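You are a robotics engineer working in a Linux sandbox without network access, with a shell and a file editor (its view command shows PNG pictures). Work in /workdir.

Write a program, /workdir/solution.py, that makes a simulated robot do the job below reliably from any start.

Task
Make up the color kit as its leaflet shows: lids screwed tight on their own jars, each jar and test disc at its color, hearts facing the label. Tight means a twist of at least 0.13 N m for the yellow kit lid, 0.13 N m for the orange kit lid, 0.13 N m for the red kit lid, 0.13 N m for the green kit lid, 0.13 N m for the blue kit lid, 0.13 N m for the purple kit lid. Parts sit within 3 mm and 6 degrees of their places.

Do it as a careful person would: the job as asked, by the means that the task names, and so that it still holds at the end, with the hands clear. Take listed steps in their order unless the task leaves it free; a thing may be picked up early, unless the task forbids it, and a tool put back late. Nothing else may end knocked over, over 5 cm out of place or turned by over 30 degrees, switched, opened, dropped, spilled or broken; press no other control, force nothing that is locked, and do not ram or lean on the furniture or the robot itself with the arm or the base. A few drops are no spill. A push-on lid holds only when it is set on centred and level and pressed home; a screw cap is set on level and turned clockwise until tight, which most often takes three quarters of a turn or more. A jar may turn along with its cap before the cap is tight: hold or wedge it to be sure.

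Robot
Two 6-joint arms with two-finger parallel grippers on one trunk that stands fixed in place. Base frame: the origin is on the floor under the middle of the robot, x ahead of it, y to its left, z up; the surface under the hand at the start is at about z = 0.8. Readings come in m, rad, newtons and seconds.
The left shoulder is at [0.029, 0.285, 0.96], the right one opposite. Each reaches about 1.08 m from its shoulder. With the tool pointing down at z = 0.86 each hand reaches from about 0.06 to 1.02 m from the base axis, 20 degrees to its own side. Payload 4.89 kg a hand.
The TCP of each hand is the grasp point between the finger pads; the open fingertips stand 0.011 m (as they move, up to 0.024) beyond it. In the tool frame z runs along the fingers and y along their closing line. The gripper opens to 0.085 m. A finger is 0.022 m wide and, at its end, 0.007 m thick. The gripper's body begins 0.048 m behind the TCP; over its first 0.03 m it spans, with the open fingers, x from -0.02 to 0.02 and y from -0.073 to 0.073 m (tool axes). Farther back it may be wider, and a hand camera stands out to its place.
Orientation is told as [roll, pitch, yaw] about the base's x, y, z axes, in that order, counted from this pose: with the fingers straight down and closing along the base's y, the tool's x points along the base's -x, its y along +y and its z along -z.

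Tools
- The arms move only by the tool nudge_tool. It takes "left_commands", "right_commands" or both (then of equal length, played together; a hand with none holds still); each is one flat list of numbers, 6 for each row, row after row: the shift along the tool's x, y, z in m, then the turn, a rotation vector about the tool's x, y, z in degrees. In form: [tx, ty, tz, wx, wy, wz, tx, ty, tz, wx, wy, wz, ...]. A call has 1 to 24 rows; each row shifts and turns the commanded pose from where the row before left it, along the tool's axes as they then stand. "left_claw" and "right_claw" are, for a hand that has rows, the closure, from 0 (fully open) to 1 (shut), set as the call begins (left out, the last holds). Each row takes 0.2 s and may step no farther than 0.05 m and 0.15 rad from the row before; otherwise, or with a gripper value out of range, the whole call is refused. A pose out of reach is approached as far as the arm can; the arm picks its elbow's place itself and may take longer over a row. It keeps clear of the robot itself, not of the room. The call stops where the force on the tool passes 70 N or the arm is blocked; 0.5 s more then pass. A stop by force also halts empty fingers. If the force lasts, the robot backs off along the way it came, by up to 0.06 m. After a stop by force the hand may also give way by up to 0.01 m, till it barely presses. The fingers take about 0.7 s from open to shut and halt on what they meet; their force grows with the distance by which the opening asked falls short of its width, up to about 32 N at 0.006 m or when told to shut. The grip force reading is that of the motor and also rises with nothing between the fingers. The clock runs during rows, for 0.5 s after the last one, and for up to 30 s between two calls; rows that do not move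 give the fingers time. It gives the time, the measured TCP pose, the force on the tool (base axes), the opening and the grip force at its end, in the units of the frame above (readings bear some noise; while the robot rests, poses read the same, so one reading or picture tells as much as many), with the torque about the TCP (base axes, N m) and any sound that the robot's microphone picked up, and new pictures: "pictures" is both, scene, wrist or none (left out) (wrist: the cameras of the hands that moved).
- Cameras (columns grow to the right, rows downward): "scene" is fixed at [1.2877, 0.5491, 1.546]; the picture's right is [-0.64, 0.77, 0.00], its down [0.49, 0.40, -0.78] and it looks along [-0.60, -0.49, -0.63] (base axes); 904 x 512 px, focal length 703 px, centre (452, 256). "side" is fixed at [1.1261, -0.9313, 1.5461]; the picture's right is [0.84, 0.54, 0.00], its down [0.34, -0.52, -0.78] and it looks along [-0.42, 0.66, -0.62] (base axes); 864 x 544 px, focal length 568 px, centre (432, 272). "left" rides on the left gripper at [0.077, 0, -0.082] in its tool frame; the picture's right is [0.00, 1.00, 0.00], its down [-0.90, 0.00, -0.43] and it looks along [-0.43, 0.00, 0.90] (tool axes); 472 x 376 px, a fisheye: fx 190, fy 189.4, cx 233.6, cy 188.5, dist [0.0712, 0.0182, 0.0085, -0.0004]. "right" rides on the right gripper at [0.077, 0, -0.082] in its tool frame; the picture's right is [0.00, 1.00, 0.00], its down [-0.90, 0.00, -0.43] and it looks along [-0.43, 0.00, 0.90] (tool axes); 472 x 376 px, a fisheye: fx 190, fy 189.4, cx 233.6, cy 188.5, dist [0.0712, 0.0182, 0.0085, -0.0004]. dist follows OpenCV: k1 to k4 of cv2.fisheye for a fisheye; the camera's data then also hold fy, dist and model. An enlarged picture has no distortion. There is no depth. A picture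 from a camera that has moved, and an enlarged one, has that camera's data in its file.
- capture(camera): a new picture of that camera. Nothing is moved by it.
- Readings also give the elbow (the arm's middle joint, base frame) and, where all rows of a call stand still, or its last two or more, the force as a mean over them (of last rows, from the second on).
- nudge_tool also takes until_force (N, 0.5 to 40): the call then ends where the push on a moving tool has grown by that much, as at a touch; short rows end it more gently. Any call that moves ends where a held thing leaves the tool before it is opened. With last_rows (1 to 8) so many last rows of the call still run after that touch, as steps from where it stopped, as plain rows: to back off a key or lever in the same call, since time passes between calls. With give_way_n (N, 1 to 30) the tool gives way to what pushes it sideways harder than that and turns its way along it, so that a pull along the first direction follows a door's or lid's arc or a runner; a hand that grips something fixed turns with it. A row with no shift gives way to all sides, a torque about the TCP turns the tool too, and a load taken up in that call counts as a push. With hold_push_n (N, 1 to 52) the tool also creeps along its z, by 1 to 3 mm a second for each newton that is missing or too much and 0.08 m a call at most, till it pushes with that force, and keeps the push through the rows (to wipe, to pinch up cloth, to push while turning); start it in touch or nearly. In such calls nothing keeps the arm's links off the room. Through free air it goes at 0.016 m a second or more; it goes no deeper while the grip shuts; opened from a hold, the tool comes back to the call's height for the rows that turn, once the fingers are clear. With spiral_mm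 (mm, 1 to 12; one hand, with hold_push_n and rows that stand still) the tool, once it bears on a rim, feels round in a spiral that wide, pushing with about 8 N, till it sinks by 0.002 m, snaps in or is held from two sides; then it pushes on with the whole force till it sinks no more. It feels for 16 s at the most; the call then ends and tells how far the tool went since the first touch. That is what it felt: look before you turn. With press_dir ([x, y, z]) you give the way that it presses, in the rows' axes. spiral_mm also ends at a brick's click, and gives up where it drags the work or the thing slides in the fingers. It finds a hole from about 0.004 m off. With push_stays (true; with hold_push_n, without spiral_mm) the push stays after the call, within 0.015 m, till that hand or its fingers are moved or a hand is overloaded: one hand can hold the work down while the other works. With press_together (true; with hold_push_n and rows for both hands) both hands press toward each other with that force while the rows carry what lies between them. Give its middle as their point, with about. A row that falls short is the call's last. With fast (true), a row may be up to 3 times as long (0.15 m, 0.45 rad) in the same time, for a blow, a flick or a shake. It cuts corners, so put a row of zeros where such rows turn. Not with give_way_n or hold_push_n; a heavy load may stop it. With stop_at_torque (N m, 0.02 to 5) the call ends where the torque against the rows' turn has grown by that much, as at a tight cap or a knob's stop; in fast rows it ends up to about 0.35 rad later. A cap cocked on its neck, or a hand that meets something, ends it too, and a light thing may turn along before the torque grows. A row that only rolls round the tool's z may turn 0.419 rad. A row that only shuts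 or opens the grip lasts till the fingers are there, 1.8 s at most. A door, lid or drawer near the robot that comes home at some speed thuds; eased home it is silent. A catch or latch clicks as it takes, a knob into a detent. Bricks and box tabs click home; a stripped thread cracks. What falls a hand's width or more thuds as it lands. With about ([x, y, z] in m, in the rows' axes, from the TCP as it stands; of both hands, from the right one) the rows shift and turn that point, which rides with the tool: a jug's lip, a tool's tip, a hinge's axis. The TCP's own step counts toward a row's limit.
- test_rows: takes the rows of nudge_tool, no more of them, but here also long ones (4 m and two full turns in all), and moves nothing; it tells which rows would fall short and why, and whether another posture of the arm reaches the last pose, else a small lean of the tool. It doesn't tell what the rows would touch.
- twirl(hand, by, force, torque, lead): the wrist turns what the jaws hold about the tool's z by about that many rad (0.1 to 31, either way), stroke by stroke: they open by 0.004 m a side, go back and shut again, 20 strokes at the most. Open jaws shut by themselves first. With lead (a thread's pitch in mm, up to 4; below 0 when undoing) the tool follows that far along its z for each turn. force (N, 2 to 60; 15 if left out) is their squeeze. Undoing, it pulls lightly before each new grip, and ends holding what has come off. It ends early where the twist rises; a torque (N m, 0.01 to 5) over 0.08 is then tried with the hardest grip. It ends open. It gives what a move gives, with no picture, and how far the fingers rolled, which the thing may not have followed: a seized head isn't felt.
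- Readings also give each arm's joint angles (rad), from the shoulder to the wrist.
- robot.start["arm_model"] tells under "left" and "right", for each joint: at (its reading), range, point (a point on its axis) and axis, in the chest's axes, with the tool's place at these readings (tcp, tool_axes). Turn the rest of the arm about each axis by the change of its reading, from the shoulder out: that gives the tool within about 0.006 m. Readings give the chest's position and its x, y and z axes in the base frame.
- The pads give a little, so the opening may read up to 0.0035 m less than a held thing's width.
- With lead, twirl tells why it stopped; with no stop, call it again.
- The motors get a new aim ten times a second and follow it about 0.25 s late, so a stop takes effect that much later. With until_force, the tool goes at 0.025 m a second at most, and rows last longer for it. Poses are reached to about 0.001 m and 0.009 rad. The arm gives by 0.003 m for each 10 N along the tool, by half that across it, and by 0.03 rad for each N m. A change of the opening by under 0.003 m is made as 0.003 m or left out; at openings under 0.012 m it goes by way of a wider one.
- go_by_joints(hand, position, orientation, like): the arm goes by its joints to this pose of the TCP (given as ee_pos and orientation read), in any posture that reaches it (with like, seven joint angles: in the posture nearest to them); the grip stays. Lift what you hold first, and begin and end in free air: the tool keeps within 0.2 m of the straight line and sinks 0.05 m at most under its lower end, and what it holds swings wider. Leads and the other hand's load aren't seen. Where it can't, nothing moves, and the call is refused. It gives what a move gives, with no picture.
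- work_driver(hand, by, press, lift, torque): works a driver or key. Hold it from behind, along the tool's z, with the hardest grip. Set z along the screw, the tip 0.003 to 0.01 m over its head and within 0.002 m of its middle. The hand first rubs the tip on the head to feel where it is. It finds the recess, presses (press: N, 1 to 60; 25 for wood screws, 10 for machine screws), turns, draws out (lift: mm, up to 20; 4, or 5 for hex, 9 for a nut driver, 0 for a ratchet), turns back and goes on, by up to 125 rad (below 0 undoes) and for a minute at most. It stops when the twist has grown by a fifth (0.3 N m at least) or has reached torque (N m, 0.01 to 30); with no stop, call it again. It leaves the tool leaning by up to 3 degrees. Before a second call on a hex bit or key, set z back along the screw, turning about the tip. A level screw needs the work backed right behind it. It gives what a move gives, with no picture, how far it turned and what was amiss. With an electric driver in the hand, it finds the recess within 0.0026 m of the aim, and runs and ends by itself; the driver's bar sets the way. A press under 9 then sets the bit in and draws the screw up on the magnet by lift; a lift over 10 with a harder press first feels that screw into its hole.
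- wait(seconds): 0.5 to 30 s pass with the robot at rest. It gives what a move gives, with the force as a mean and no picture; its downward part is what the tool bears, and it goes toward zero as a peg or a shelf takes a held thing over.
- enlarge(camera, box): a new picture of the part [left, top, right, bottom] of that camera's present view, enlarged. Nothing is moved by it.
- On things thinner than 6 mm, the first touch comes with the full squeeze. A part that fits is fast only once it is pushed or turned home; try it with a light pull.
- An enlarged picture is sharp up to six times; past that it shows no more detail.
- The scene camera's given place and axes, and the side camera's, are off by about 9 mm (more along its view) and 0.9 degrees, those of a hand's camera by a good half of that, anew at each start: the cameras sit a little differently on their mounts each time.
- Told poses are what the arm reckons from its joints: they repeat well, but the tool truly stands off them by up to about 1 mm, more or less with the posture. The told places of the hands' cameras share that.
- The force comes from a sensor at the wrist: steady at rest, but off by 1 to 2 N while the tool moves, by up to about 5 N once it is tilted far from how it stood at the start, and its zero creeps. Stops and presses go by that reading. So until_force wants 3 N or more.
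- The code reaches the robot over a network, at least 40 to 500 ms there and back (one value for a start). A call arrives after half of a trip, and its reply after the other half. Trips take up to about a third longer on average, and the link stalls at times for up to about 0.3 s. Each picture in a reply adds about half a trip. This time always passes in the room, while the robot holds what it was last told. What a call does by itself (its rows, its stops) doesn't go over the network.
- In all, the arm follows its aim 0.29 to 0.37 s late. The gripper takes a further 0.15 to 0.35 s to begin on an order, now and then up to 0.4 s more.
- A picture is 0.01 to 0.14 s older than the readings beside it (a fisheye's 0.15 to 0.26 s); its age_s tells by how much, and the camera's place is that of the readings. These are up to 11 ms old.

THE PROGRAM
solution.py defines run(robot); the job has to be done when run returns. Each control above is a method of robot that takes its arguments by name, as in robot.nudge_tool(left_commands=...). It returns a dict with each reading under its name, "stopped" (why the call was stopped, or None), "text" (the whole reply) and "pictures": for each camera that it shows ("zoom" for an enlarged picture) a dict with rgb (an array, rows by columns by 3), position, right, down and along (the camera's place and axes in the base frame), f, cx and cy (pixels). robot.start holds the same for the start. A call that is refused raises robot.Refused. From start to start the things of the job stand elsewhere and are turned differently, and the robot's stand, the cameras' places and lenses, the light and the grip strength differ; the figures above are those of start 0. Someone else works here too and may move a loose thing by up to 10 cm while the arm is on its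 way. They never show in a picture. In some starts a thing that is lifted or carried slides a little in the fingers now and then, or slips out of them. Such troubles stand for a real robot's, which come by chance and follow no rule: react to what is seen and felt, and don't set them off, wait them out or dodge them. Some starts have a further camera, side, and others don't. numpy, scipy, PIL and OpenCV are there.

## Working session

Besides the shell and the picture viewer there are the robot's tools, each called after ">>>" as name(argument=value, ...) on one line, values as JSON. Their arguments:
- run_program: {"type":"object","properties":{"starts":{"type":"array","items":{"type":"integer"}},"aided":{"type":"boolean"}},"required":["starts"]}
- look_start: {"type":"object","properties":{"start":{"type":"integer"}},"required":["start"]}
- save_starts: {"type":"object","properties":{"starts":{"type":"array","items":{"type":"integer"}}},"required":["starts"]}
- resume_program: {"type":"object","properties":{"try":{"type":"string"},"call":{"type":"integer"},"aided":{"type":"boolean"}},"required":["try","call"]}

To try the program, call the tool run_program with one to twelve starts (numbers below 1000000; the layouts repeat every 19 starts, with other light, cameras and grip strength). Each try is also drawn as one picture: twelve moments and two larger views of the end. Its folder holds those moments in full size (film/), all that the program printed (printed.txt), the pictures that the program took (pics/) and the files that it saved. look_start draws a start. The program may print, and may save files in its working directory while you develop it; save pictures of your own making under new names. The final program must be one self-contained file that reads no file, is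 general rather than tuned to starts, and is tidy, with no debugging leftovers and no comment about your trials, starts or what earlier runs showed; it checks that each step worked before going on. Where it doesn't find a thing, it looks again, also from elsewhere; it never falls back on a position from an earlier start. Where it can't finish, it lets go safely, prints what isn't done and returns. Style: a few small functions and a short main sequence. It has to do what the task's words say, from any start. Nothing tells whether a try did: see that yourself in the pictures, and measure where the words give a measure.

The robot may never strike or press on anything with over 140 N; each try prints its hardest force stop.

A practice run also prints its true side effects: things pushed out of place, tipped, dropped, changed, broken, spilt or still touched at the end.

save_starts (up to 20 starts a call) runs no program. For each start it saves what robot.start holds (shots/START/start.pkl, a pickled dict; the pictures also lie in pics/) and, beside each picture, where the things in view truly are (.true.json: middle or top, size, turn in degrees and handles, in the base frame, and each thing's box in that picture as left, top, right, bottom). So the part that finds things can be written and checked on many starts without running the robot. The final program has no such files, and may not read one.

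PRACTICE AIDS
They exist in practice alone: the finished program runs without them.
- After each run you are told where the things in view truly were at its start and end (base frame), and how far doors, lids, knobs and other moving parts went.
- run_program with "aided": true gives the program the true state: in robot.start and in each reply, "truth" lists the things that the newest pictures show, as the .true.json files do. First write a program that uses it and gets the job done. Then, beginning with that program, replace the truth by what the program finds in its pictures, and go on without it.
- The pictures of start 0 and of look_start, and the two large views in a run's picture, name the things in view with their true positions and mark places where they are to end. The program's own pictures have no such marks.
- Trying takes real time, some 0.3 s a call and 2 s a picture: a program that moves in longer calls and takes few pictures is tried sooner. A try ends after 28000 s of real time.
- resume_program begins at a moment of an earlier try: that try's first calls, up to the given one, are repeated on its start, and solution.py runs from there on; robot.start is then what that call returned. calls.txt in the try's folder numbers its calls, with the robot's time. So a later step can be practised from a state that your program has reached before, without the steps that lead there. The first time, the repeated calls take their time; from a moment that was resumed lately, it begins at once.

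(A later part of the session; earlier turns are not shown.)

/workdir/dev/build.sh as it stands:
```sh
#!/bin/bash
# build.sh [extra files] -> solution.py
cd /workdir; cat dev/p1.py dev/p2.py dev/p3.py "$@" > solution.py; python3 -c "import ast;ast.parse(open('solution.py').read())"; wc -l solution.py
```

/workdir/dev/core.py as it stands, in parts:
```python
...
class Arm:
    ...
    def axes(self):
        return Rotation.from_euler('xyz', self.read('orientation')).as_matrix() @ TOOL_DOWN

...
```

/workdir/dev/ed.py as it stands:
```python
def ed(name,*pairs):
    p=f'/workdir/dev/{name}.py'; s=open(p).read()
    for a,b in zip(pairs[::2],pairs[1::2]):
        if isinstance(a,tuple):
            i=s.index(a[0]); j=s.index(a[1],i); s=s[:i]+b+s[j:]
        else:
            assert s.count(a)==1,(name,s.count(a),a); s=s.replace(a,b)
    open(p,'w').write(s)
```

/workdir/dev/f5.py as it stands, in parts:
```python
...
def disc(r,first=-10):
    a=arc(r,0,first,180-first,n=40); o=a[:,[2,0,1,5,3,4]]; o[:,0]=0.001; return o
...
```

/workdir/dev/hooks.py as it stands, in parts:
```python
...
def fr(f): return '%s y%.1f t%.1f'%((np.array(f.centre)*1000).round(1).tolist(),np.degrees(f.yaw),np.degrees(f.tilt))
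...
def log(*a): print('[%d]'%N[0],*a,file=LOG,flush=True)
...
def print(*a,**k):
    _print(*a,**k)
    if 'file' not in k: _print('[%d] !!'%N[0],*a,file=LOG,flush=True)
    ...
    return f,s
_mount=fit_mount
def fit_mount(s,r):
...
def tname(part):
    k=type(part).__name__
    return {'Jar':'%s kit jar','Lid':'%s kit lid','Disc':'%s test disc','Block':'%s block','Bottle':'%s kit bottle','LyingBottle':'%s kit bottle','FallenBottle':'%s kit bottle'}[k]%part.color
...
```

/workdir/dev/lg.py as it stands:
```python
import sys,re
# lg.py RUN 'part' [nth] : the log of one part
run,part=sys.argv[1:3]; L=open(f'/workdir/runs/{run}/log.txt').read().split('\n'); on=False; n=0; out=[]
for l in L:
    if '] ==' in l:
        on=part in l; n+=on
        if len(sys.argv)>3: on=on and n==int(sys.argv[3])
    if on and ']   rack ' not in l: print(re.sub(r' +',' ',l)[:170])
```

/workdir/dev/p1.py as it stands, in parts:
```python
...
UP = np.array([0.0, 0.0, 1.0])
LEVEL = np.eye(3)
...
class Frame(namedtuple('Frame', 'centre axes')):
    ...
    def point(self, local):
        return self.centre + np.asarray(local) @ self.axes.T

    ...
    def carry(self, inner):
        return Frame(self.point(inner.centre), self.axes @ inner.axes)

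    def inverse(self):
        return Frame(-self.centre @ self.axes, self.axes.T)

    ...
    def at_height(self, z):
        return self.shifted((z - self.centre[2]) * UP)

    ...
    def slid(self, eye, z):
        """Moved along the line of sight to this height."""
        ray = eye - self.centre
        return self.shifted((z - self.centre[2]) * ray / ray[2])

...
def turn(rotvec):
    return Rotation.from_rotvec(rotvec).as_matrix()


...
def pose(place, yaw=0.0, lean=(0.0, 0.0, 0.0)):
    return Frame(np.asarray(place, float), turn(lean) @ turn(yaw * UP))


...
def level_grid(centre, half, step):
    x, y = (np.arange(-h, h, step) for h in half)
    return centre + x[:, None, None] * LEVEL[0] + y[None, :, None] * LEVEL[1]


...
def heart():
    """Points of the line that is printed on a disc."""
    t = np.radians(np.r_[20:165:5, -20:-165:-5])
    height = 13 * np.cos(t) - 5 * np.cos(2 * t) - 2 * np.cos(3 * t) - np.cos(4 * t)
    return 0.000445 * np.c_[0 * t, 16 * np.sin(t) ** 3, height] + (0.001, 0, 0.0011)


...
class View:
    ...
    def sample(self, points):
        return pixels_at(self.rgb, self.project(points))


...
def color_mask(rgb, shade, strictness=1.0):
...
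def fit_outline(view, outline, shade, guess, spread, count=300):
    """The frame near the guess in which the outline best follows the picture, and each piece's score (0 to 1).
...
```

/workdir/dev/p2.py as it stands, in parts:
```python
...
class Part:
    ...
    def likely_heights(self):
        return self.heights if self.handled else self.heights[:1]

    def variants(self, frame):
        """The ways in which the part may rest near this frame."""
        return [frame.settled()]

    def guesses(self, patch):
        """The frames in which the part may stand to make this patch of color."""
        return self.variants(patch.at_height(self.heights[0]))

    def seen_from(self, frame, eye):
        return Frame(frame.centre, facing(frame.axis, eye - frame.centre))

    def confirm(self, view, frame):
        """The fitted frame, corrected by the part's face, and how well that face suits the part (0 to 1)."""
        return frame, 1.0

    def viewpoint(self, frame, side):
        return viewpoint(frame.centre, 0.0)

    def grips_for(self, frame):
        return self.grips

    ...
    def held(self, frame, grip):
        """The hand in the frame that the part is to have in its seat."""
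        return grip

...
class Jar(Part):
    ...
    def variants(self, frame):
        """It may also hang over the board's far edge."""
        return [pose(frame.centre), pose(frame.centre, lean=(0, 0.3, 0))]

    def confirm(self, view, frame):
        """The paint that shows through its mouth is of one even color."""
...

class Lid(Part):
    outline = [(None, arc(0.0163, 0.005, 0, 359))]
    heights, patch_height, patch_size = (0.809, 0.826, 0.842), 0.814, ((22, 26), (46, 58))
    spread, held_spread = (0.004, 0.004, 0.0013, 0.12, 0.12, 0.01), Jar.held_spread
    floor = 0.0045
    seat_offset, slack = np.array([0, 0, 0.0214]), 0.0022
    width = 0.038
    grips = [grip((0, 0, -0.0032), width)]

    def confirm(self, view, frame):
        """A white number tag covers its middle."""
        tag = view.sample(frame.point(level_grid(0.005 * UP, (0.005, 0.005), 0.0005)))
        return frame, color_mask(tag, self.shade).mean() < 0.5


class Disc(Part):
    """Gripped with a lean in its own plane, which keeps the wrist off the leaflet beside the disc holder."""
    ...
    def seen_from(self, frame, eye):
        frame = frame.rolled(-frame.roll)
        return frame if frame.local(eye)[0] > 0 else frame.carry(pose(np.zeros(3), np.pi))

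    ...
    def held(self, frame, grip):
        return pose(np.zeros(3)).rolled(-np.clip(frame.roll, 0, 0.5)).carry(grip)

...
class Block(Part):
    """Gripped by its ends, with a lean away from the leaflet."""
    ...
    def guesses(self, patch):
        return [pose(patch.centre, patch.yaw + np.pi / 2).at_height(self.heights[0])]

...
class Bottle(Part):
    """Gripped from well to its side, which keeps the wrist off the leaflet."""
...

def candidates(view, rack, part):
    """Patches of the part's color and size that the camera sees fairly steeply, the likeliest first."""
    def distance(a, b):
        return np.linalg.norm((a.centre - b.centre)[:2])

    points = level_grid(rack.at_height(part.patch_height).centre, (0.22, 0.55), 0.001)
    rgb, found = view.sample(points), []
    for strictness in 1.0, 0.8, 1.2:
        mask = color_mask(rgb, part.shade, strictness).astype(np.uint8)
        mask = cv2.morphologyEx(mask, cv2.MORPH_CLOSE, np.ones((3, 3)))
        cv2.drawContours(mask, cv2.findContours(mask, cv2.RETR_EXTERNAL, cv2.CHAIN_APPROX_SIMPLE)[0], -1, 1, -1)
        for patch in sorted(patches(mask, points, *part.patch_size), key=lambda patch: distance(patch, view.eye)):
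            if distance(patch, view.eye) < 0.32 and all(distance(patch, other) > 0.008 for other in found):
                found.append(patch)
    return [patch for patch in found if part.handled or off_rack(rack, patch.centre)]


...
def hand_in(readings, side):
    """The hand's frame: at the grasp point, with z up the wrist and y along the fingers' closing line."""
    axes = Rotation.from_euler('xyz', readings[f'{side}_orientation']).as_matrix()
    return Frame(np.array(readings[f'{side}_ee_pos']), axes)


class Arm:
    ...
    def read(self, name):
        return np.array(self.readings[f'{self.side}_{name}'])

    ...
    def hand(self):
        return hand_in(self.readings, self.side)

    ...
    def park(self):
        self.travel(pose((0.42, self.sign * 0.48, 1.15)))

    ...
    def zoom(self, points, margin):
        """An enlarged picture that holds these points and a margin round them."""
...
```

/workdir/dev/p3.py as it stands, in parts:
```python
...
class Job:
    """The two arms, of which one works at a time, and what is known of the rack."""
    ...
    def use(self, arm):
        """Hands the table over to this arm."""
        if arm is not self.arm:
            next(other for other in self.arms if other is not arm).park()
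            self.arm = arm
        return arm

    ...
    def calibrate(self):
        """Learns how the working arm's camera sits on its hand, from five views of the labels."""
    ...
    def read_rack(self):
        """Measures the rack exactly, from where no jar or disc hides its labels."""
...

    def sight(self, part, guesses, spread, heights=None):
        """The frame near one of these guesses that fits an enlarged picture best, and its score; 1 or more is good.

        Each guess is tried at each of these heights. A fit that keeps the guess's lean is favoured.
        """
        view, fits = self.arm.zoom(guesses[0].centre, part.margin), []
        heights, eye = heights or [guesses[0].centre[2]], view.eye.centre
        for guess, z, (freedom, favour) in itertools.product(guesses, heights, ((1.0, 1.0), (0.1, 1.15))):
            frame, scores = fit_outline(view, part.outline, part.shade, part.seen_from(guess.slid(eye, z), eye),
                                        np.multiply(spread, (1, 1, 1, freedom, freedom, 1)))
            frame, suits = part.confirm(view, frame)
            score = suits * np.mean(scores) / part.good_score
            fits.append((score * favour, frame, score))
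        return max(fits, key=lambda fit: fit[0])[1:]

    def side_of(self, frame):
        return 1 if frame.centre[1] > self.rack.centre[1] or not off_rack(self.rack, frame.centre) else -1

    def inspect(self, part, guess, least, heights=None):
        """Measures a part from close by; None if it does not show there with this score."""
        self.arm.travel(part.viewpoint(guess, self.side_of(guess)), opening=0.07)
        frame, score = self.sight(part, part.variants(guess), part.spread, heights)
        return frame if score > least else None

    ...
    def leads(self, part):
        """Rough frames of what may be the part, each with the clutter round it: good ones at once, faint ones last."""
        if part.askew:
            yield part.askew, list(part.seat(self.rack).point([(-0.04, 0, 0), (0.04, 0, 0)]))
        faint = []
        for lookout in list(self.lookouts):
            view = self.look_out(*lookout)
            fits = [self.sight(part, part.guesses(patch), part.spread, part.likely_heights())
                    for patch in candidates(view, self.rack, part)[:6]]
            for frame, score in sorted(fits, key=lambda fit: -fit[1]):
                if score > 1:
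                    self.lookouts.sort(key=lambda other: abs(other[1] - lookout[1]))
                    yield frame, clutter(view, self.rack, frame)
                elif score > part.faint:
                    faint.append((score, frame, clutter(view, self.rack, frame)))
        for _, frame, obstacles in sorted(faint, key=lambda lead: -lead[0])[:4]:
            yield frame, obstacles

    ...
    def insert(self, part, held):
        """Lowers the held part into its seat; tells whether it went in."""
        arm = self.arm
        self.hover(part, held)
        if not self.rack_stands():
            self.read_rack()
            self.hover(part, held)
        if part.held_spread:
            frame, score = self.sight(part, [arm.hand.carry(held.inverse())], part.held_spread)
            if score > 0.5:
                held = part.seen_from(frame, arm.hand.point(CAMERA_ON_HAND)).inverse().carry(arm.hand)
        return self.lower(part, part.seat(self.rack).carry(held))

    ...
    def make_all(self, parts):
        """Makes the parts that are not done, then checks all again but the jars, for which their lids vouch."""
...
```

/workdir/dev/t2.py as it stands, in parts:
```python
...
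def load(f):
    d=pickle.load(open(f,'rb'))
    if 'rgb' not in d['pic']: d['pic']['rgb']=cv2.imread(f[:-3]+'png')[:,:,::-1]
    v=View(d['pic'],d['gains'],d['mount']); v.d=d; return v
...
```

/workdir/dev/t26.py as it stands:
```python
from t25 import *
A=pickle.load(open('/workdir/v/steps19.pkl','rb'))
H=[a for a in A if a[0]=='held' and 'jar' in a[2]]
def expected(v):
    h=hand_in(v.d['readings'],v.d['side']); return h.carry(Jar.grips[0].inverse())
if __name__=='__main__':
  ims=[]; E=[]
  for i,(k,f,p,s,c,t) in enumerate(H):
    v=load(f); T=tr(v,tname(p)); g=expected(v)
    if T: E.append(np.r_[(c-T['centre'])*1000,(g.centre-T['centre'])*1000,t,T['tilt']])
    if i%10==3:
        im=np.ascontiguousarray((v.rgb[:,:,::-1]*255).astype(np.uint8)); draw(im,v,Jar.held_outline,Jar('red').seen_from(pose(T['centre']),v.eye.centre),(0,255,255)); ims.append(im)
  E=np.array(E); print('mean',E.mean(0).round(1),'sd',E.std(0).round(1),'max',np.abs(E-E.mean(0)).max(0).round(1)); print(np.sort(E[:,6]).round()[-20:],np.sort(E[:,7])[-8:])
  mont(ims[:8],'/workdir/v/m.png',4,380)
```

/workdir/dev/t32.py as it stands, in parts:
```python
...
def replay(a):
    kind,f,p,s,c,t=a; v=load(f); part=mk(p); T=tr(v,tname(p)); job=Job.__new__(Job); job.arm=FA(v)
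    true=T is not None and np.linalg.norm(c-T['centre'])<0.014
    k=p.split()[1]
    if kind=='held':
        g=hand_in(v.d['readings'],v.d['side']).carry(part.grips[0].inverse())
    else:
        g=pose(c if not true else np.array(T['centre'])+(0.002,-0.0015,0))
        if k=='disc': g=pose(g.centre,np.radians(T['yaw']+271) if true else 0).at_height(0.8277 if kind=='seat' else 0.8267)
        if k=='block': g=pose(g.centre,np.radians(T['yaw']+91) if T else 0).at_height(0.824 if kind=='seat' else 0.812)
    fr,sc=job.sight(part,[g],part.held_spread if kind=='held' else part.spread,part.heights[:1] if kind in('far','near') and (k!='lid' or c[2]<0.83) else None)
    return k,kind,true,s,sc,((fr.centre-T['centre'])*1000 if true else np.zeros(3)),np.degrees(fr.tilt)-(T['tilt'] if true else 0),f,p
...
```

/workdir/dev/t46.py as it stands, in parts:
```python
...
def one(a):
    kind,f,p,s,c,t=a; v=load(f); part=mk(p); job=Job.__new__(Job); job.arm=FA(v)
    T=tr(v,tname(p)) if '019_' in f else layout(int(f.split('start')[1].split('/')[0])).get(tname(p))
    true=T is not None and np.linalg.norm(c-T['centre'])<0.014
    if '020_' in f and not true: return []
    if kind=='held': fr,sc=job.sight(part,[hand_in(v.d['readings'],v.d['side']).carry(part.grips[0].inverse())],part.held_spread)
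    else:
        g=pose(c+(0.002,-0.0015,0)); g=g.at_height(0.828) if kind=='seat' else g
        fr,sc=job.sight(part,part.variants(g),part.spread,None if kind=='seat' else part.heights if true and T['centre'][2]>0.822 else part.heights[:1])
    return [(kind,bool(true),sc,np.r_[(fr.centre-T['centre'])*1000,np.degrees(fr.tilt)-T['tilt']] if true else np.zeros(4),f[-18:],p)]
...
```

View /workdir/v/m.png

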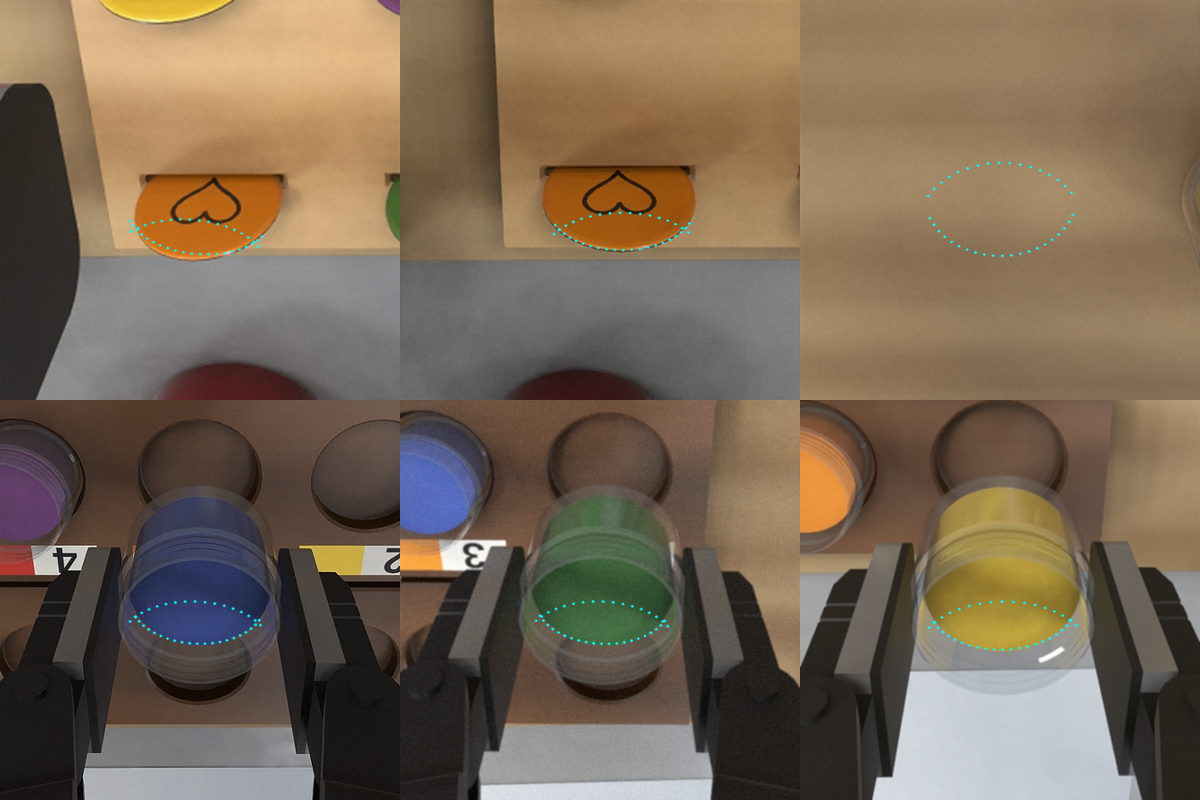

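```bash
cd /workdir/dev; python3 - <<'E'
from ed import ed
ed('p2',
('''    def confirm(self, view, frame):
        """The paint that''','''

class Lid'''),
'''    def confirm(self, view, frame):
        """No dark print shows on its paint, and the part that is seen through its mouth is of one even color."""
        top = level_grid(np.zeros(3), (0.009, 0.006), 0.0005)
        dark, bright = np.percentile(view.sample(frame.point(top + 0.0022 * UP)).max(-1), (4, 50))
        paint = cv2.blur(view.sample(frame.point(top + (0.008 + 0.375 * top[..., :1]) * UP)), (3, 3))
        usual = np.median(paint, (0, 1))
        uneven = np.percentile(np.linalg.norm(paint - usual, axis=-1), 90) / (np.linalg.norm(usual) + 1e-3)
        return frame, (color_mask(paint, self.shade, 0.8).mean() > 0.7 and dark > 0.7 * bright) * (1 - 2 * uneven)
''',
'''def candidates(view''','''def fit_part(view, part, guess, spread):
    """The part's frame near the guess and its score; 1 or more is good. A fit that keeps its lean is favoured."""
    start, fits = part.seen_from(guess, view.eye.centre), []
    for freedom, favour in (0.1, 1.0), (1.0, 0.87):
        frame, scores = fit_outline(view, part.outline, part.shade, start,
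                                    np.multiply(spread, (1, 1, 1, freedom, freedom, 1)))
        fits.append((frame, favour * np.mean(scores) / part.good_score))
    return max(fits, key=lambda fit: fit[1])


def candidates(view''')
ed('p3',('''    def sight(self''','''    def side_of'''),
'''    def sight(self, part, guesses, heights=None):
        """The frame that fits an enlarged picture best, near any of these guesses at any of these heights; its score."""
        view, fits = self.arm.zoom(guesses[0].centre, part.margin), []
        for guess, z in itertools.product(guesses, heights or [guesses[0].centre[2]]):
            frame, score = fit_part(view, part, guess.slid(view.eye.centre, z), part.spread)
            frame, suits = part.confirm(view, frame)
            fits.append((frame, suits * score))
        return max(fits, key=lambda fit: fit[1])

''','part.variants(guess), part.spread, heights)','part.variants(guess), heights)',
'''self.sight(part, part.guesses(patch), part.spread, part.likely_heights())''','''self.sight(part, part.guesses(patch), part.likely_heights())''',
'''            frame, score = self.sight(part, [arm.hand.carry(held.inverse())], part.held_spread)
            if score > 0.5:''','''            guess = arm.hand.carry(held.inverse())
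            frame, score = fit_part(arm.zoom(guess.centre, part.margin), part, guess, part.held_spread)
            if score > 0.6:''')
ed('hooks','''_mount=fit_mount''','''_fit_part=fit_part
def fit_part(view,part,guess,spread):
    r=_fit_part(view,part,guess,spread)
    if spread is part.held_spread: log('  held %.1f'%r[1],fr(r[0]),'d',((r[0].centre-guess.centre)*1000).round(1))
    return r
_mount=fit_mount''')
ed('t46',"job.sight(part,[hand_in(v.d['readings'],v.d['side']).carry(part.grips[0].inverse())],part.held_spread)","fit_part(v,part,hand_in(v.d['readings'],v.d['side']).carry(part.grips[0].inverse()),part.held_spread)","part.variants(g),part.spread,","part.variants(g),")
ed('t32',"fr,sc=job.sight(part,[g],part.held_spread if kind=='held' else part.spread,","fr,sc=fit_part(v,part,g,part.held_spread) if kind=='held' else job.sight(part,part.variants(g),")
E
time OMP_NUM_THREADS=1 python3 t46.py
```

```text
('far', False) 42 [0. 0. 0. 0. 0. 0. 0. 0. 0.] [0. 0. 0. 0.] [0. 0. 0. 0.]
('far', True) 148 [1.77 1.83 1.83 1.85 1.87 1.89 1.9 ] [ 0.5  0.2 -0.6  0.3] [1.1 0.7 1.2 1.7]
('held', True) 75 [0.89 0.93 1.   1.01 1.09 1.11 1.13] [ 0.1 -0.1  0.8 -0.2] [0.8 0.6 0.6 0.9]
('near', False) 3 [0. 0. 0.] [0. 0. 0. 0.] [0. 0. 0. 0.]
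('near', True) 148 [0.   1.45 1.46 1.57 1.58 1.61 1.61] [0.3 0.1 0.5 0.3] [1.1 0.6 0.7 1.7]
('seat', False) 5 [-0.  0.  0.  0. -0.] [0. 0. 0. 0.] [0. 0. 0. 0.]
('seat', True) 74 [1.84 1.89 2.   2.02 2.03 2.04 2.11] [-0.2  0.   1.2  0.5] [1.  0.5 1.  0.3]
held True 1.2 [ 3.1 -0.2 -0.8  6.4] ('_start24/p0100.pkl', 'blue jar')
far True 2.6 [ 0.3  0.4 -4.6  0.6] ('_start24/p0188.pkl', 'yellow jar')
far True 3.0 [-0.   0.  -4.8  0.3] ('_start28/p0162.pkl', 'yellow jar')
far True 3.2 [ 0.7  0.5 -4.7  0.6] ('_start30/p0162.pkl', 'yellow jar')
near True 0.0 [ 1.8 -1.3 -1.9  0. ] ('_start29/p0163.pkl', 'yellow jar')
far True 2.3 [ -9.2   2.9   0.5 -18.2] ('_start45/p0148.pkl', 'green jar')
near True 1.9 [ -9.1   3.    1.  -18.1] ('_start45/p0151.pkl', 'green jar')
far True 2.8 [ 0.3  0.1 -4.2  0.8] ('_start48/p0158.pkl', 'yellow jar')
far True 2.9 [ 1.3  0.8 -4.7  0.5] ('_start50/p0180.pkl', 'yellow jar')
real	1m43.218s
user	3m13.133s
sys	0m8.078s
```

```bash
cd /workdir/dev; time OMP_NUM_THREADS=1 python3 t32.py lid disc block bottle; cat > t48.py <<'E'
from t32 import *
import json
# fallen bottle in start 48: all enlarged far pictures of the fallen search
L=open(R+'020_start48/log.txt').read().split('\n')
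i=[k for k,l in enumerate(L) if '== green bottle' in l][0]
for l in L[i:i+40]:
    if 'sight' in l or '!!' in l: print(l[:120])
E
python3 t48.py
```

```text
567
97.59972476959229
('block', 'far', np.False_) 7 [0.08 0.18 0.26 0.29 0.3  0.55 0.66]
('block', 'far', np.True_) 34 [1.51 1.51 1.53 1.54 1.56 1.58 1.6 ] mean [ 0.7  0.9 -1.9  0. ] sd [1.4 1.6 3.7 0. ]
('block', 'near', np.True_) 32 [1.06 1.07 1.07 1.08 1.11 1.11 1.11] mean [-0.1 -0.9 -1.6  0. ] sd [0.9 1.1 4.6 0. ]
('block', 'seat', np.True_) 24 [1.34 1.35 1.36 1.37 1.38 1.42 1.59] mean [-0.  -1.  -0.4  0. ] sd [0.7 0.4 0.8 0. ]
('bottle', 'far', np.False_) 9 [0.64 0.64 0.64 0.66 0.67 0.67 0.69]
('bottle', 'far', np.True_) 17 [0.   0.   0.37 0.47 0.49 1.55 1.56] mean [-0.1  0.3  1.   0.9] sd [1.2 0.8 1.9 0.5]
('bottle', 'near', np.True_) 12 [1.36 1.51 1.52 1.56 1.62 1.62 1.65] mean [ 0.  -0.5  1.3  0.4] sd [0.7 0.6 0.7 0.5]
('bottle', 'seat', np.True_) 30 [1.71 1.72 1.73 1.73 1.73 1.73 1.74] mean [ 0.2 -0.2  1.7  0.7] sd [0.7 0.8 0.5 0.6]
('disc', 'far', np.False_) 20 [0.29 0.29 0.29 0.3  0.3  0.32 0.36]
('disc', 'far', np.True_) 38 [0.13 0.37 0.42 0.44 1.5  1.81 1.95] mean [ 0.2 -0.   0.6 -2.6] sd [1.1 0.6 0.1 3.1]
('disc', 'near', np.True_) 76 [0.34 1.63 1.98 1.99 2.05 2.14 2.31] mean [-0.2 -0.2  0.6 -1.2] sd [1.  0.8 0.1 2.5]
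('disc', 'seat', np.False_) 1 [0.]
('disc', 'seat', np.True_) 49 [0.15 0.21 0.21 0.38 0.44 0.72 0.83] mean [-0.1 -0.2  0.6 -3. ] sd [0.9 0.6 0.1 7.4]
('lid', 'far', False) 53 [1.91 1.91 1.95 1.96 1.97 1.98 2.02]
('lid', 'far', np.True_) 5 [1.91 1.94 1.94 2.01 2.02] mean [-0.4  1.2  1.2  0.6] sd [0.8 1.  0.  0.3]
('lid', 'held', False) 60 [1.66 1.68 1.71 1.71 1.75 1.77 1.79]
('lid', 'held', np.True_) 12 [0.71 1.06 1.12 1.15 1.15 1.17 1.18] mean [-0.5  0.2  0.5  0.2] sd [0.7 0.6 0.4 0.3]
('lid', 'near', False) 38 [1.94 1.94 1.95 1.96 1.97 1.97 2.  ]
('lid', 'near', np.True_) 7 [1.84 1.93 1.97 1.97 1.99 2.   2.02] mean [-1.4  0.   1.2  0.2] sd [0.4 0.4 0.3 0.1]
('lid', 'seat', False) 37 [1.91 1.92 1.92 1.94 1.96 1.98 2.02]
('lid', 'seat', np.True_) 6 [1.97 1.97 2.   2.01 2.02 2.03] mean [-1.4 -0.4  1.6  0.1] sd [0.8 0.6 0.3 0.1]
[698]   sight 0.0 [696.9, -278.0, 831.3] y154.2 t52.6  
[703]   sight 0.7 [716.6, -287.2, 831.4] y134.6 t29.7  
[704]   sight 0.5 [767.7, -175.1, 829.8] y174.6 t1.4  
[716]   sight 0.0 [707.5, -285.7, 820.4] y175.4 t89.7  
[721]   sight 0.9 [709.8, -285.7, 827.6] y160.5 t90.7  
[722]   sight 0.0 [557.3, 149.2, 819.2] y-115.4 t70.9  
[728]   sight 0.3 [559.8, 131.9, 810.4] y123.3 t90.0  
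[731]   sight 0.0 [553.7, 129.1, 820.7] y82.1 t85.1  
[731] !! green bottle: not found
[737]   sight 0.0 [624.6, -37.3, 838.9] y90.2 t0.7  
[742]   sight 0.0 [710.9, -273.5, 831.4] y154.6 t17.9  
[747]   sight 0.7 [710.0, -280.9, 845.2] y135.0 t32.1  
[748]   sight 0.0 [502.2, 117.9, 832.7] y-76.3 t27.3  
[749]   sight 0.1 [553.1, 159.6, 827.9] y-85.5 t0.8  
[750]   sight 0.5 [767.2, -174.9, 829.5] y174.7 t0.5  
[756]   sight 0.7 [559.7, 132.8, 822.4] y128.6 t2.7  
[759]   sight 0.3 [551.8, 141.2, 854.2] y82.6 t18.4  
[764]   sight 0.0 [714.3, -288.6, 814.7] y173.2 t90.5  
[769]   sight 0.9 [716.6, -291.1, 812.0] y160.9 t90.7  
[770]   sight 0.0 [554.6, 151.7, 818.7] y-89.0 t60.8  
[776]   sight 0.3 [556.8, 134.6, 822.3] y129.3 t90.0  
[779]   sight 0.0 [553.6, 125.2, 814.4] y85.1 t85.0  
[779] !! green bottle: not found
[785]   sight 0.0 [624.6, -36.3, 839.0] y90.7 t0.9  
[790]   sight 0.0 [698.6, -273.8, 832.4] y154.4 t42.7  
[795]   sight 0.7 [709.6, -280.9, 846.5] y135.0 t32.4  
[796]   sight 0.1 [557.0, 142.6, 846.9] y-86.1 t2.1  
[797]   sight 0.5 [770.1, -175.3, 824.5] y174.8 t1.1  
[803]   sight 0.7 [559.6, 133.1, 823.4] y128.3 t2.6  
[806]   sight 0.5 [556.2, 144.6, 865.5] y84.3 t19.6  
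[811]   sight 0.0 [723.2, -287.5, 818.1] y172.8 t94.2  
[816]   sight 0.9 [717.2, -291.8, 810.8] y161.9 t90.9  
[817]   sight 0.0 [557.2, 145.8, 822.5] y-113.5 t71.8  
real	1m38.126s
user	3m2.532s
sys	0m6.326s
```

```bash
cd /workdir/dev; python3 - <<'E'
from ed import ed
ed('p2',('def fit_part(','def candidates('),
'''def fit_part(view, part, guess, spread):
    """Two frames near the guess, with scores of which 1 is good: one keeps its lean and is favoured, one is free."""
    start = part.seen_from(guess, view.eye.centre)
    for freedom, favour in (0.1, 1.0), (1.0, 0.87):
        frame, scores = fit_outline(view, part.outline, part.shade, start,
                                    np.multiply(spread, (1, 1, 1, freedom, freedom, 1)))
        yield frame, favour * np.mean(scores) / part.good_score


def best_fit(fits):
    return max(fits, key=lambda fit: fit[1])


''')
ed('p3',('''            frame, score = fit_part(view, part, guess.slid''','''    def side_of'''),
'''            for frame, score in fit_part(view, part, guess.slid(view.eye.centre, z), part.spread):
                frame, suits = part.confirm(view, frame)
                fits.append((frame, suits * score))
        return best_fit(fits)

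''','fit_part(arm.zoom(guess.centre, part.margin), part, guess, part.held_spread)','best_fit(fit_part(arm.zoom(guess.centre, part.margin), part, guess, part.held_spread))')
ed('hooks',('_fit_part=','_mount=fit_mount'),'''_fit_part=fit_part
def fit_part(view,part,guess,spread):
    L=list(_fit_part(view,part,guess,spread)); r=best_fit(L)
    if spread is part.held_spread: log('  held %.1f'%r[1],fr(r[0]),'d',((r[0].centre-guess.centre)*1000).round(1))
    return L
''')
ed('t46',"fit_part(v,part,hand_in(v.d['readings'],v.d['side']).carry(part.grips[0].inverse()),part.held_spread)","best_fit(fit_part(v,part,hand_in(v.d['readings'],v.d['side']).carry(part.grips[0].inverse()),part.held_spread))")
ed('t32',"fit_part(v,part,g,part.held_spread)","best_fit(fit_part(v,part,g,part.held_spread))")
E
cat > t49.py <<'E'
from t32 import *
def rh(view,disc,zs):
    rolls = np.radians(np.arange(-180, 180, 2))
    lines, depths, S = heart() @ turn(rolls[:, None] * LEVEL[0]).transpose(0, 2, 1), [], []
    for shift in itertools.product([0], np.linspace(-0.0012, 0.0012, 7), zs):
        inner, line, outer = (view.sample(disc.point(lines * (1, k, k) + shift)).max(-1) + 0.02 for k in (0.8, 1, 1.2))
        depths.append(np.log(np.minimum(inner, outer) / line).mean(1)); S.append(shift)
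    i=np.max(depths,1).argmax()
    return np.max(depths),S[i][1]*1000,S[i][2]*1000,np.degrees(rolls[np.max(depths, 0).argmax()])
def one(a):
    kind,f,p,s,c,t=a; v=load(f); part=mk(p); T=tr(v,tname(p))
    if T is None or np.linalg.norm(c-T['centre'])>0.014: return None
    g=pose(np.array(T['centre'])+(0.002,-0.0015,0),np.radians(T['yaw']+271)).at_height(0.8277 if kind=='seat' else 0.8267)
    out=[]
    for fr,sc in fit_part(v,part,g,part.spread):
        out.append(np.r_[sc,np.degrees(np.arcsin(fr.axes[2,0])),rh(v,fr,np.linspace(-0.0012,0.0012,7)),rh(v,fr,np.linspace(-0.0032,0.0032,17))])
    return kind,f[-18:],p,np.array(out)
if __name__=='__main__':
    sel=[a for a in A if 'disc' in a[2] and a[0]=='near']+[a for a in A if 'disc' in a[2] and a[0]=='seat'][::3]+[a for a in A if 'disc' in a[2] and a[0]=='far' and a[3]>1][::2]
    with Pool(2) as P: O=[o for o in P.map(one,sel) if o]
    for k in 'far','near','seat':
        E=np.array([o[3] for o in O if o[0]==k]); print(k,len(E))
        for i in 0,1: print('   ',E[:,i].mean(0).round(2),E[:,i].std(0).round(2))
        print('   rim',np.sort(E[:,:,0].max(1))[:8].round(2),'\n   heart',np.sort(E[:,:,2].max(1))[:8].round(2),'\n   wide',np.sort(E[:,:,6].max(1))[:8].round(2))
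E
time OMP_NUM_THREADS=1 python3 t49.py
```

```text
far 38
    [ 2.74  0.47  0.39  0.16 -0.96 -9.53  0.42  0.04 -1.25  0.79] [ 0.34  0.39  0.25  0.42  0.49 35.6   0.22  0.33  0.67  5.69]
    [ 2.42  4.25  0.62  0.   -0.51  0.58  0.62  0.   -0.51  0.58] [0.3  3.05 0.17 0.09 0.35 2.38 0.17 0.09 0.35 2.38]
   rim [1.67 1.99 2.07 2.38 2.43 2.45 2.48 2.48] 
   heart [0.36 0.39 0.4  0.4  0.41 0.41 0.43 0.44] 
   wide [0.36 0.39 0.4  0.4  0.41 0.41 0.43 0.44]
near 76
    [ 2.81  0.58  0.52 -0.03 -0.64  1.68  0.52 -0.01 -0.63  0.61] [ 0.34  0.46  0.2   0.21  0.55 10.54  0.2   0.17  0.62  4.05]
    [ 2.65  4.52  0.66 -0.09 -0.16  1.18  0.66 -0.09 -0.16  1.18] [0.35 3.74 0.19 0.17 0.25 3.44 0.19 0.17 0.25 3.44]
   rim [1.98 1.99 2.14 2.27 2.31 2.33 2.48 2.48] 
   heart [0.31 0.37 0.37 0.38 0.39 0.39 0.39 0.4 ] 
   wide [0.31 0.37 0.37 0.38 0.39 0.39 0.39 0.4 ]
seat 65
    [ 2.26 -0.07  0.6   0.02 -0.01 -7.54  0.61  0.    0.12 -6.46] [ 0.59  0.46  0.26  0.22  0.69 25.21  0.25  0.16  0.95 11.73]
    [ 2.13 -1.45  0.68  0.01 -0.31 -5.75  0.68  0.01 -0.31 -5.75] [ 0.37  4.12  0.21  0.19  0.34 12.38  0.21  0.19  0.34 12.38]
   rim [1.41 1.44 1.63 1.66 1.66 1.7  1.73 1.76] 
   heart [0.19 0.23 0.24 0.35 0.41 0.41 0.42 0.46] 
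   wide [0.19 0.26 0.3  0.35 0.41 0.41 0.42 0.46]
real	1m54.751s
user	3m41.167s
sys	0m1.938s
```

```bash
cd /workdir/dev; cat x18.py; cat > x21.py <<'E'

def run(robot):
    job = Job(robot)
    parts = [Jar('purple'), Jar('green'), Lid('purple'), Disc('purple'), Bottle('green'), Block('graphite')]
    for arm in job.arms:
        job.use(arm)
        job.calibrate()
    job.read_rack()
    job.make_all(parts)
    job.arm.park()
    print([str(p) for p in parts if not p.done])
E
cd ..; dev/build.sh dev/hooks.py dev/x21.py; awk 'length>120' dev/p?.py
```

```text
def run(robot):
    job = Job(robot)
    parts = [Disc(color) for color in SHADES] + [Block('graphite'), Bottle('green')]
    for arm in job.arms:
        job.use(arm)
        job.calibrate()
    for part in parts:
        job.make(part)
    job.arm.park()
    print([str(p) for p in parts if not p.done])
1199 solution.py
        """The frame that fits an enlarged picture best, near any of these guesses at any of these heights; its score."""
```

>>> run_program(starts=[48,50])

```text
start 48: the program ran to its end; ended at 723 s after 440 calls; force stops 0; side effects: none; picture: runs/021_start48/film.png
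truly, at the start (base frame, m): color kit rack middle [0.571, 0.056, 0.813], turned -89.0 degrees; yellow kit jar middle [0.568, 0.309, 0.82], turned -89.0 degrees; yellow test disc middle [0.584, -0.227, 0.826], turned -89.0 degrees; orange kit jar middle [0.679, 0.237, 0.819], turned 94.0 degrees; orange test disc middle [0.644, -0.227, 0.826], turned -89.0 degrees; red kit jar middle [0.564, 0.428, 0.82], turned 18.0 degrees; red test disc middle [0.583, -0.117, 0.826], turned -89.0 degrees; green kit jar middle [0.636, 0.381, 0.82], turned -89.0 degrees; green test disc middle [0.644, -0.172, 0.826], turned -89.0 degrees; blue kit jar middle [0.569, 0.237, 0.82], turned -89.0 degrees; blue test disc middle [0.643, -0.117, 0.826], turned -89.0 degrees; purple kit jar middle [0.666, 0.302, 0.82], turned -4.0 degrees; purple test disc middle [0.584, -0.172, 0.826], turned -89.0 degrees; green kit bottle middle [0.718, -0.29, 0.814], turned 90.0 degrees; graphite block middle [0.534, -0.297, 0.812], turned -86.0 degrees; yellow kit lid middle [0.507, -0.115, 0.811], turned -112.0 degrees
truly, at the end (base frame, m): color kit rack middle [0.573, 0.055, 0.813], turned -89.0 degrees; yellow kit jar middle [0.562, 0.294, 0.82], turned -90.0 degrees; yellow test disc middle [0.582, -0.227, 0.826], turned -89.0 degrees; orange kit jar middle [0.68, 0.236, 0.819], turned 94.0 degrees; orange test disc middle [0.642, -0.225, 0.826], turned -89.0 degrees; red kit jar middle [0.564, 0.427, 0.82], turned 18.0 degrees; red test disc middle [0.58, -0.117, 0.826], turned -89.0 degrees; green kit jar middle [0.545, 0.138, 0.828], turned 167.0 degrees; green test disc middle [0.641, -0.171, 0.826], turned -89.0 degrees; blue kit jar middle [0.569, 0.236, 0.82], turned -89.0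 degrees; blue test disc middle [0.64, -0.116, 0.826], turned -89.0 degrees; purple kit jar middle [0.549, 0.026, 0.828], turned -80.0 degrees; purple test disc middle [0.627, 0.082, 0.815], turned 172.0 degrees; green kit bottle middle [0.622, -0.032, 0.839], turned 81.0 degrees; graphite block middle [0.544, -0.034, 0.824], turned -89.0 degrees; yellow kit lid middle [0.507, -0.115, 0.811], turned -112.0 degrees
purple disc: not in the fingers
purple disc: not found
purple disc: not found
green bottle: the fingers met something
['purple disc']

start 50: the program ran to its end; ended at 423 s after 255 calls; force stops 0; side effects: none; picture: runs/021_start50/film.png
truly, at the start (base frame, m): color kit rack middle [0.677, 0.1, 0.813], turned -90.0 degrees; yellow kit jar middle [0.677, 0.353, 0.82], turned -90.0 degrees; yellow test disc middle [0.688, -0.183, 0.826], turned -90.0 degrees; orange kit jar middle [0.76, 0.266, 0.82], turned 175.0 degrees; orange test disc middle [0.748, -0.183, 0.826], turned -90.0 degrees; red kit jar middle [0.724, 0.459, 0.82], turned 22.0 degrees; red test disc middle [0.688, -0.073, 0.826], turned -90.0 degrees; green kit jar middle [0.791, 0.425, 0.818], turned -156.0 degrees; green test disc middle [0.748, -0.128, 0.826], turned -90.0 degrees; blue kit jar middle [0.677, 0.281, 0.82], turned -90.0 degrees; blue test disc middle [0.748, -0.073, 0.826], turned -90.0 degrees; purple kit jar middle [0.779, 0.353, 0.82], turned -56.0 degrees; purple test disc middle [0.688, -0.128, 0.826], turned -90.0 degrees; green kit bottle middle [0.77, -0.249, 0.834], turned 165.0 degrees; graphite block middle [0.637, -0.252, 0.812], turned -87.0 degrees; yellow kit lid middle [0.611, -0.07, 0.811], turned -113.0 degrees
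truly, at the end (base frame, m): color kit rack middle [0.678, 0.096, 0.813], turned -91.0 degrees; yellow kit jar middle [0.677, 0.353, 0.82], turned -90.0 degrees; yellow test disc middle [0.685, -0.183, 0.826], turned -90.0 degrees; orange kit jar middle [0.76, 0.266, 0.82], turned 175.0 degrees; orange test disc middle [0.745, -0.182, 0.826], turned -90.0 degrees; red kit jar middle [0.724, 0.459, 0.82], turned 22.0 degrees; red test disc middle [0.684, -0.073, 0.826], turned -90.0 degrees; green kit jar middle [0.654, 0.18, 0.828], turned -157.0 degrees; green test disc middle [0.744, -0.128, 0.826], turned -90.0 degrees; blue kit jar middle [0.677, 0.281, 0.82], turned -90.0 degrees; blue test disc middle [0.744, -0.073, 0.826], turned -90.0 degrees; purple kit jar middle [0.653, 0.069, 0.828], turned -99.0 degrees; purple test disc middle [0.615, 0.07, 0.827], turned -91.0 degrees; green kit bottle middle [0.725, 0.008, 0.839], turned 165.0 degrees; graphite block middle [0.647, 0.009, 0.824], turned -91.0 degrees; yellow kit lid middle [0.611, -0.07, 0.811], turned -113.0 degrees
[]
```

```bash
cd /workdir; python3 dev/lg.py 021_start48 'purple disc' | head -30; python3 dev/lg.py 021_start48 'green bottle' | head -70; python3 dev/lg.py 021_start50 'purple lid' | head -14
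```

```text
[137] == purple disc clock 231.4 real 558
[141] sight 2.8 [584.2, -172.8, 826.7] y-179.8 t6.4 roll 0.2 lean 6.4 
[144] sight 3.1 [583.4, -172.6, 826.7] y179.9 t7.0 roll 0.0 lean 7.0 
[146] l [4] [581.5, -157.2, 850.5] y89.8 t35.2 F [0.9, -0.1, -1.3] Tz -0.03 w 0.0141 
[147] l [] [581.6, -157.2, 850.5] y89.8 t35.2 F [1.0, 0.0, -1.1] Tz -0.04 w 0.0015 
[148] grasp left [581.6, -157.4, 849.5] y89.9 t35.0 reach 0.68
[151] rack_stands False
[153] l [] [609.0, 82.9, 920.3] y1.4 t0.4 F [0.3, 0.2, -0.2] Tz 0.02 w 0.0 row 9 (): the held thing left the tool; 
[157] l [] [510.5, 39.9, 900.2] y91.2 t35.2 F [1.6, 0.1, -1.2] Tz -0.09 w 0.0107 
[158] !! purple disc: not in the fingers
[159] l [] [509.7, 53.2, 919.7] y91.2 t35.3 F [1.0, -0.5, -1.7] Tz -0.05 w 0.0141 
[163] sight 0.0 [511.6, 25.1, 827.7] y-178.4 t0.0 roll -0.0 lean -0.0 
[163] seated purple disc False None
[168] sight 0.2 [499.8, 2.5, 826.7] y-177.0 t0.1 roll 0.0 lean 0.1 
[169] sight 0.1 [557.7, 21.4, 826.7] y-65.4 t0.2 roll 0.0 lean 0.2 
[170] sight 0.3 [614.4, 69.4, 826.6] y-122.5 t0.0 roll 0.0 lean 0.0 
[175] sight 0.2 [498.6, 3.7, 826.7] y0.6 t0.0 roll -0.0 lean -0.0 
[176] sight 0.1 [545.8, 33.4, 826.8] y-4.4 t5.0 roll 0.2 lean 5.0 
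[177] sight 0.1 [623.5, 75.2, 826.7] y-90.0 t8.3 roll 0.7 lean 8.3 
[183] sight 0.1 [621.1, 87.2, 826.7] y-161.9 t0.0 roll -0.0 lean -0.0 
[184] sight 0.2 [550.5, 11.4, 826.7] y92.3 t8.5 roll -1.6 lean 8.4 
[185] sight 0.1 [497.7, 24.2, 826.7] y169.2 t0.3 roll 0.0 lean 0.3 
[188] sight 0.1 [622.2, 93.9, 826.7] y-174.4 t0.2 roll 0.0 lean -0.2 
[189] sight 0.0 [499.6, 30.4, 826.8] y2.5 t0.1 roll 0.0 lean -0.1 
[190] sight 0.4 [546.3, 8.5, 826.7] y78.9 t0.2 roll 0.0 lean -0.2 
[193] sight 0.3 [545.7, 9.1, 826.7] y78.7 t0.0 roll 0.0 lean -0.0 
[195] sight 0.2 [619.9, 74.5, 826.7] y-115.2 t8.6 roll -0.6 lean 8.6 
[197] sight 0.3 [550.5, 8.8, 826.8] y96.8 t0.0 roll -0.0 lean 0.0 
[199] sight 0.2 [510.7, 9.3, 826.7] y20.7 t0.1 roll 0.0 lean -0.1 
[199] !! purple disc: not found
[245] == green bottle clock 375.3 real 818
[249] sight -0.0 [713.8, -286.8, 833.1] y153.2 t0.3 
[254] sight 0.5 [718.3, -294.9, 831.0] y134.8 t23.3 
[255] sight 0.0 [767.2, -175.3, 830.1] y173.8 t0.4 
[261] sight 0.6 [486.1, 239.7, 834.3] y-70.6 t20.1 
[264] sight 0.3 [488.4, 241.3, 832.4] y37.8 t7.3 
[269] sight 0.0 [710.1, -284.0, 819.2] y153.1 t90.0 
[270] sight 0.2 [549.3, 145.7, 813.6] y51.7 t90.0 
[275] sight 0.9 [713.9, -289.7, 818.4] y159.4 t90.7 
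[276] sight 0.2 [544.0, 144.9, 813.6] y69.2 t88.1 
[282] sight 0.0 [487.2, 240.4, 819.8] y106.9 t90.0 
[283] sight 0.1 [547.3, 136.9, 814.2] y47.2 t95.5 
[286] sight 0.1 [483.6, 245.9, 814.3] y-95.3 t89.9 
[287] sight 0.1 [544.2, 133.1, 814.7] y-89.2 t90.2 
[288] l [] [640.7, -144.7, 1049.8] y139.9 t27.4 F [-0.7, 0.0, -0.3] Tz 0.03 w 0.0703 ['left hand out of reach, approached as far as the arm can: row 11 (row 11: joint 6 a
[290] sight 1.6 [717.5, -290.6, 813.7] y172.9 t90.3 
[292] l [4] [698.6, -288.2, 831.7] y-177.1 t35.0 F [-1.3, -0.8, 0.1] Tz 0.11 w 0.0425 
[293] l [] [698.5, -288.3, 831.8] y-177.0 t35.0 F [-1.0, -0.9, 0.4] Tz 0.11 w 0.0281 
[294] grasp left [698.4, -288.5, 830.4] y-176.8 t35.0 reach 0.84
[297] rack_stands True
[298] l [4] [605.0, 326.9, 851.0] y-28.4 t35.0 F [1.4, 0.8, 0.6] Tz 0.11 w 0.0281 row 24 (): F by as much as was asked; th 
[299] l [8] [605.7, 327.1, 850.2] y-28.5 t35.0 F [3.4, 1.1, 8.4] Tz 0.14 w 0.0281 
[300] l [8, 3] [605.0, 325.5, 837.9] y-28.1 t35.2 F [1.4, 1.0, 1.3] Tz 0.08 w 0.0281 row 2 (): it sank and bears again, or is ['the left tool went since the first touch: 
[300] insert True
[301] l [] [605.0, 325.5, 837.9] y-28.1 t35.2 F [1.5, 0.8, 0.8] Tz 0.12 w 0.0366 
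[304] sight 1.4 [588.8, 336.9, 820.2] y-50.3 t90.1 
[306] l [4] [567.4, 350.2, 848.4] y-30.9 t37.8 F [-0.4, -0.6, -0.6] Tz 0.08 w 0.0429 row 16 (): F by as much as was asked; th 
[306] !! green bottle: the fingers met something
[307] l [] [567.1, 350.1, 848.6] y-30.9 t37.8 F [-0.5, -0.7, -0.5] Tz 0.09 w 0.0429 
[312] sight 0.0 [622.0, -32.0, 839.1] y90.8 t0.1 
[312] seated green bottle False None
[317] sight 0.0 [548.0, 139.5, 830.2] y-111.3 t0.2 
[322] sight 0.2 [547.2, 147.0, 832.3] y-85.6 t25.2 
[328] sight 0.7 [486.5, 238.1, 853.9] y-69.3 t16.6 
[329] sight 0.5 [542.2, 140.1, 850.3] y125.0 t21.2 
[330] sight 0.3 [584.2, 331.9, 848.1] y-127.5 t1.1 
[333] sight 0.4 [587.1, 337.8, 843.6] y-133.8 t16.6 
[334] sight 0.4 [490.1, 245.2, 849.2] y37.6 t9.7 
[335] sight 0.2 [545.7, 130.3, 835.2] y82.7 t15.7 
[338] sight 0.5 [484.7, 250.5, 847.0] y89.4 t14.7 
[348] sight 0.2 [547.3, 126.3, 835.4] y81.9 t90.0 
[354] sight 0.0 [487.1, 240.7, 820.1] y119.9 t90.0 
[355] sight 0.1 [546.1, 136.2, 814.0] y56.6 t89.9 
[356] sight 1.3 [590.6, 339.0, 815.1] y-55.5 t89.8 
[359] sight 1.5 [589.7, 336.7, 821.5] y-22.8 t89.8 
[361] l [4] [584.0, 341.9, 838.3] y153.1 t35.6 F [-0.3, -0.2, 0.4] Tz 0.07 w 0.0425 row 19 (): F by as much as was asked; th 
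[362] l [] [584.3, 342.1, 838.3] y153.0 t35.6 F [-0.4, -0.6, -0.7] Tz 0.1 w 0.0278 
[363] grasp left [584.2, 342.0, 838.0] y153.0 t35.6 reach 0.42
[366] rack_stands True
[367] l [4] [511.2, 382.6, 848.0] y151.4 t35.6 F [-0.4, -0.9, -0.9] Tz 0.1 w 0.0278 
[368] l [4] [511.2, 382.7, 838.2] y151.4 t35.6 F [0.0, -0.7, 0.0] Tz 0.1 w 0.0278 row 8 (): F by as much as was asked; the 
[369] l [8] [511.2, 382.8, 838.2] y151.3 t35.7 F [-0.9, -1.1, 8.3] Tz 0.09 w 0.0278 
[369] insert True
[370] l [] [511.2, 382.8, 838.2] y151.4 t35.7 F [-0.5, -0.7, -0.3] Tz 0.11 w 0.0363 
[373] sight 1.5 [517.1, 379.1, 820.1] y-51.2 t89.8 
[375] l [4] [505.3, 385.5, 832.7] y-31.7 t37.8 F [-0.5, -0.9, 0.0] Tz 0.12 w 0.0425 
[376] l [] [505.4, 385.3, 832.8] y-31.7 t37.8 F [-0.7, -0.8, 0.0] Tz 0.11 w 0.0278 
[377] grasp left [505.7, 386.1, 834.1] y-31.7 t38.0 reach 0.32
[381] rack_stands False
[386] l [4] [621.8, -18.7, 862.1] y91.1 t51.5 F [1.7, -0.3, -1.4] Tz -0.16 w 0.0278 
[387] l [4] [621.9, -18.9, 853.3] y91.1 t51.6 F [1.6, -0.7, -1.1] Tz -0.11 w 0.0278 row 8 (): F by as much as was asked; the 
[387] insert True
[388] l [] [621.9, -18.9, 853.2] y91.1 t51.6 F [1.5, -0.4, -1.3] Tz -0.12 w 0.0363 
[393] sight 1.8 [622.1, -32.1, 839.8] y90.9 t0.4 
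[393] seated green bottle True [-0.1 -0.4 0.8]
[82] == purple lid clock 116.9 real 220
[93] sight 1.7 [564.3, -138.1, 811.5] y133.3 t1.7 
[96] sight 1.5 [563.7, -138.7, 810.9] y-179.2 t13.9 
[98] l [4] [561.1, -139.0, 824.4] y-14.8 t14.1 F [-0.2, -0.5, 1.1] Tz 0.07 w 0.0532 row 21 (): F by as much as was asked; th 
[100] l [] [559.6, -139.2, 828.4] y-14.8 t14.1 F [-0.3, -1.1, 0.5] Tz 0.03 w 0.0376 
[101] grasp left [559.1, -138.6, 829.5] y-15.0 t13.9 reach 0.72
[104] rack_stands True
[105] held 1.1 [653.0, 72.9, 891.7] y-179.0 t0.6 d [ 0.3 -0. -0.5]
[106] l [4] [653.4, 72.9, 866.8] y-0.2 t0.3 F [-0.4, 0.5, 0.8] Tz 0.03 w 0.0376 row 16 (): F by as much as was asked; th 
[107] l [8] [653.2, 73.0, 866.5] y-0.2 t0.4 F [0.0, 0.1, 7.8] Tz 0.03 w 0.0376 
[108] l [8, 3] [650.0, 68.0, 861.9] y0.2 t1.5 F [4.0, -5.5, 7.1] Tz 0.06 w 0.0376 ['the left tool went since the first touch: [-0.0032, -0.005, -0.0047]']
[108] insert True
[109] l [] [649.9, 68.0, 862.0] y0.2 t1.4 F [0.0, -0.4, 0.0] Tz 0.02 w 0.0476 
[114] sight 1.6 [649.8, 68.1, 843.3] y179.8 t0.2 
```

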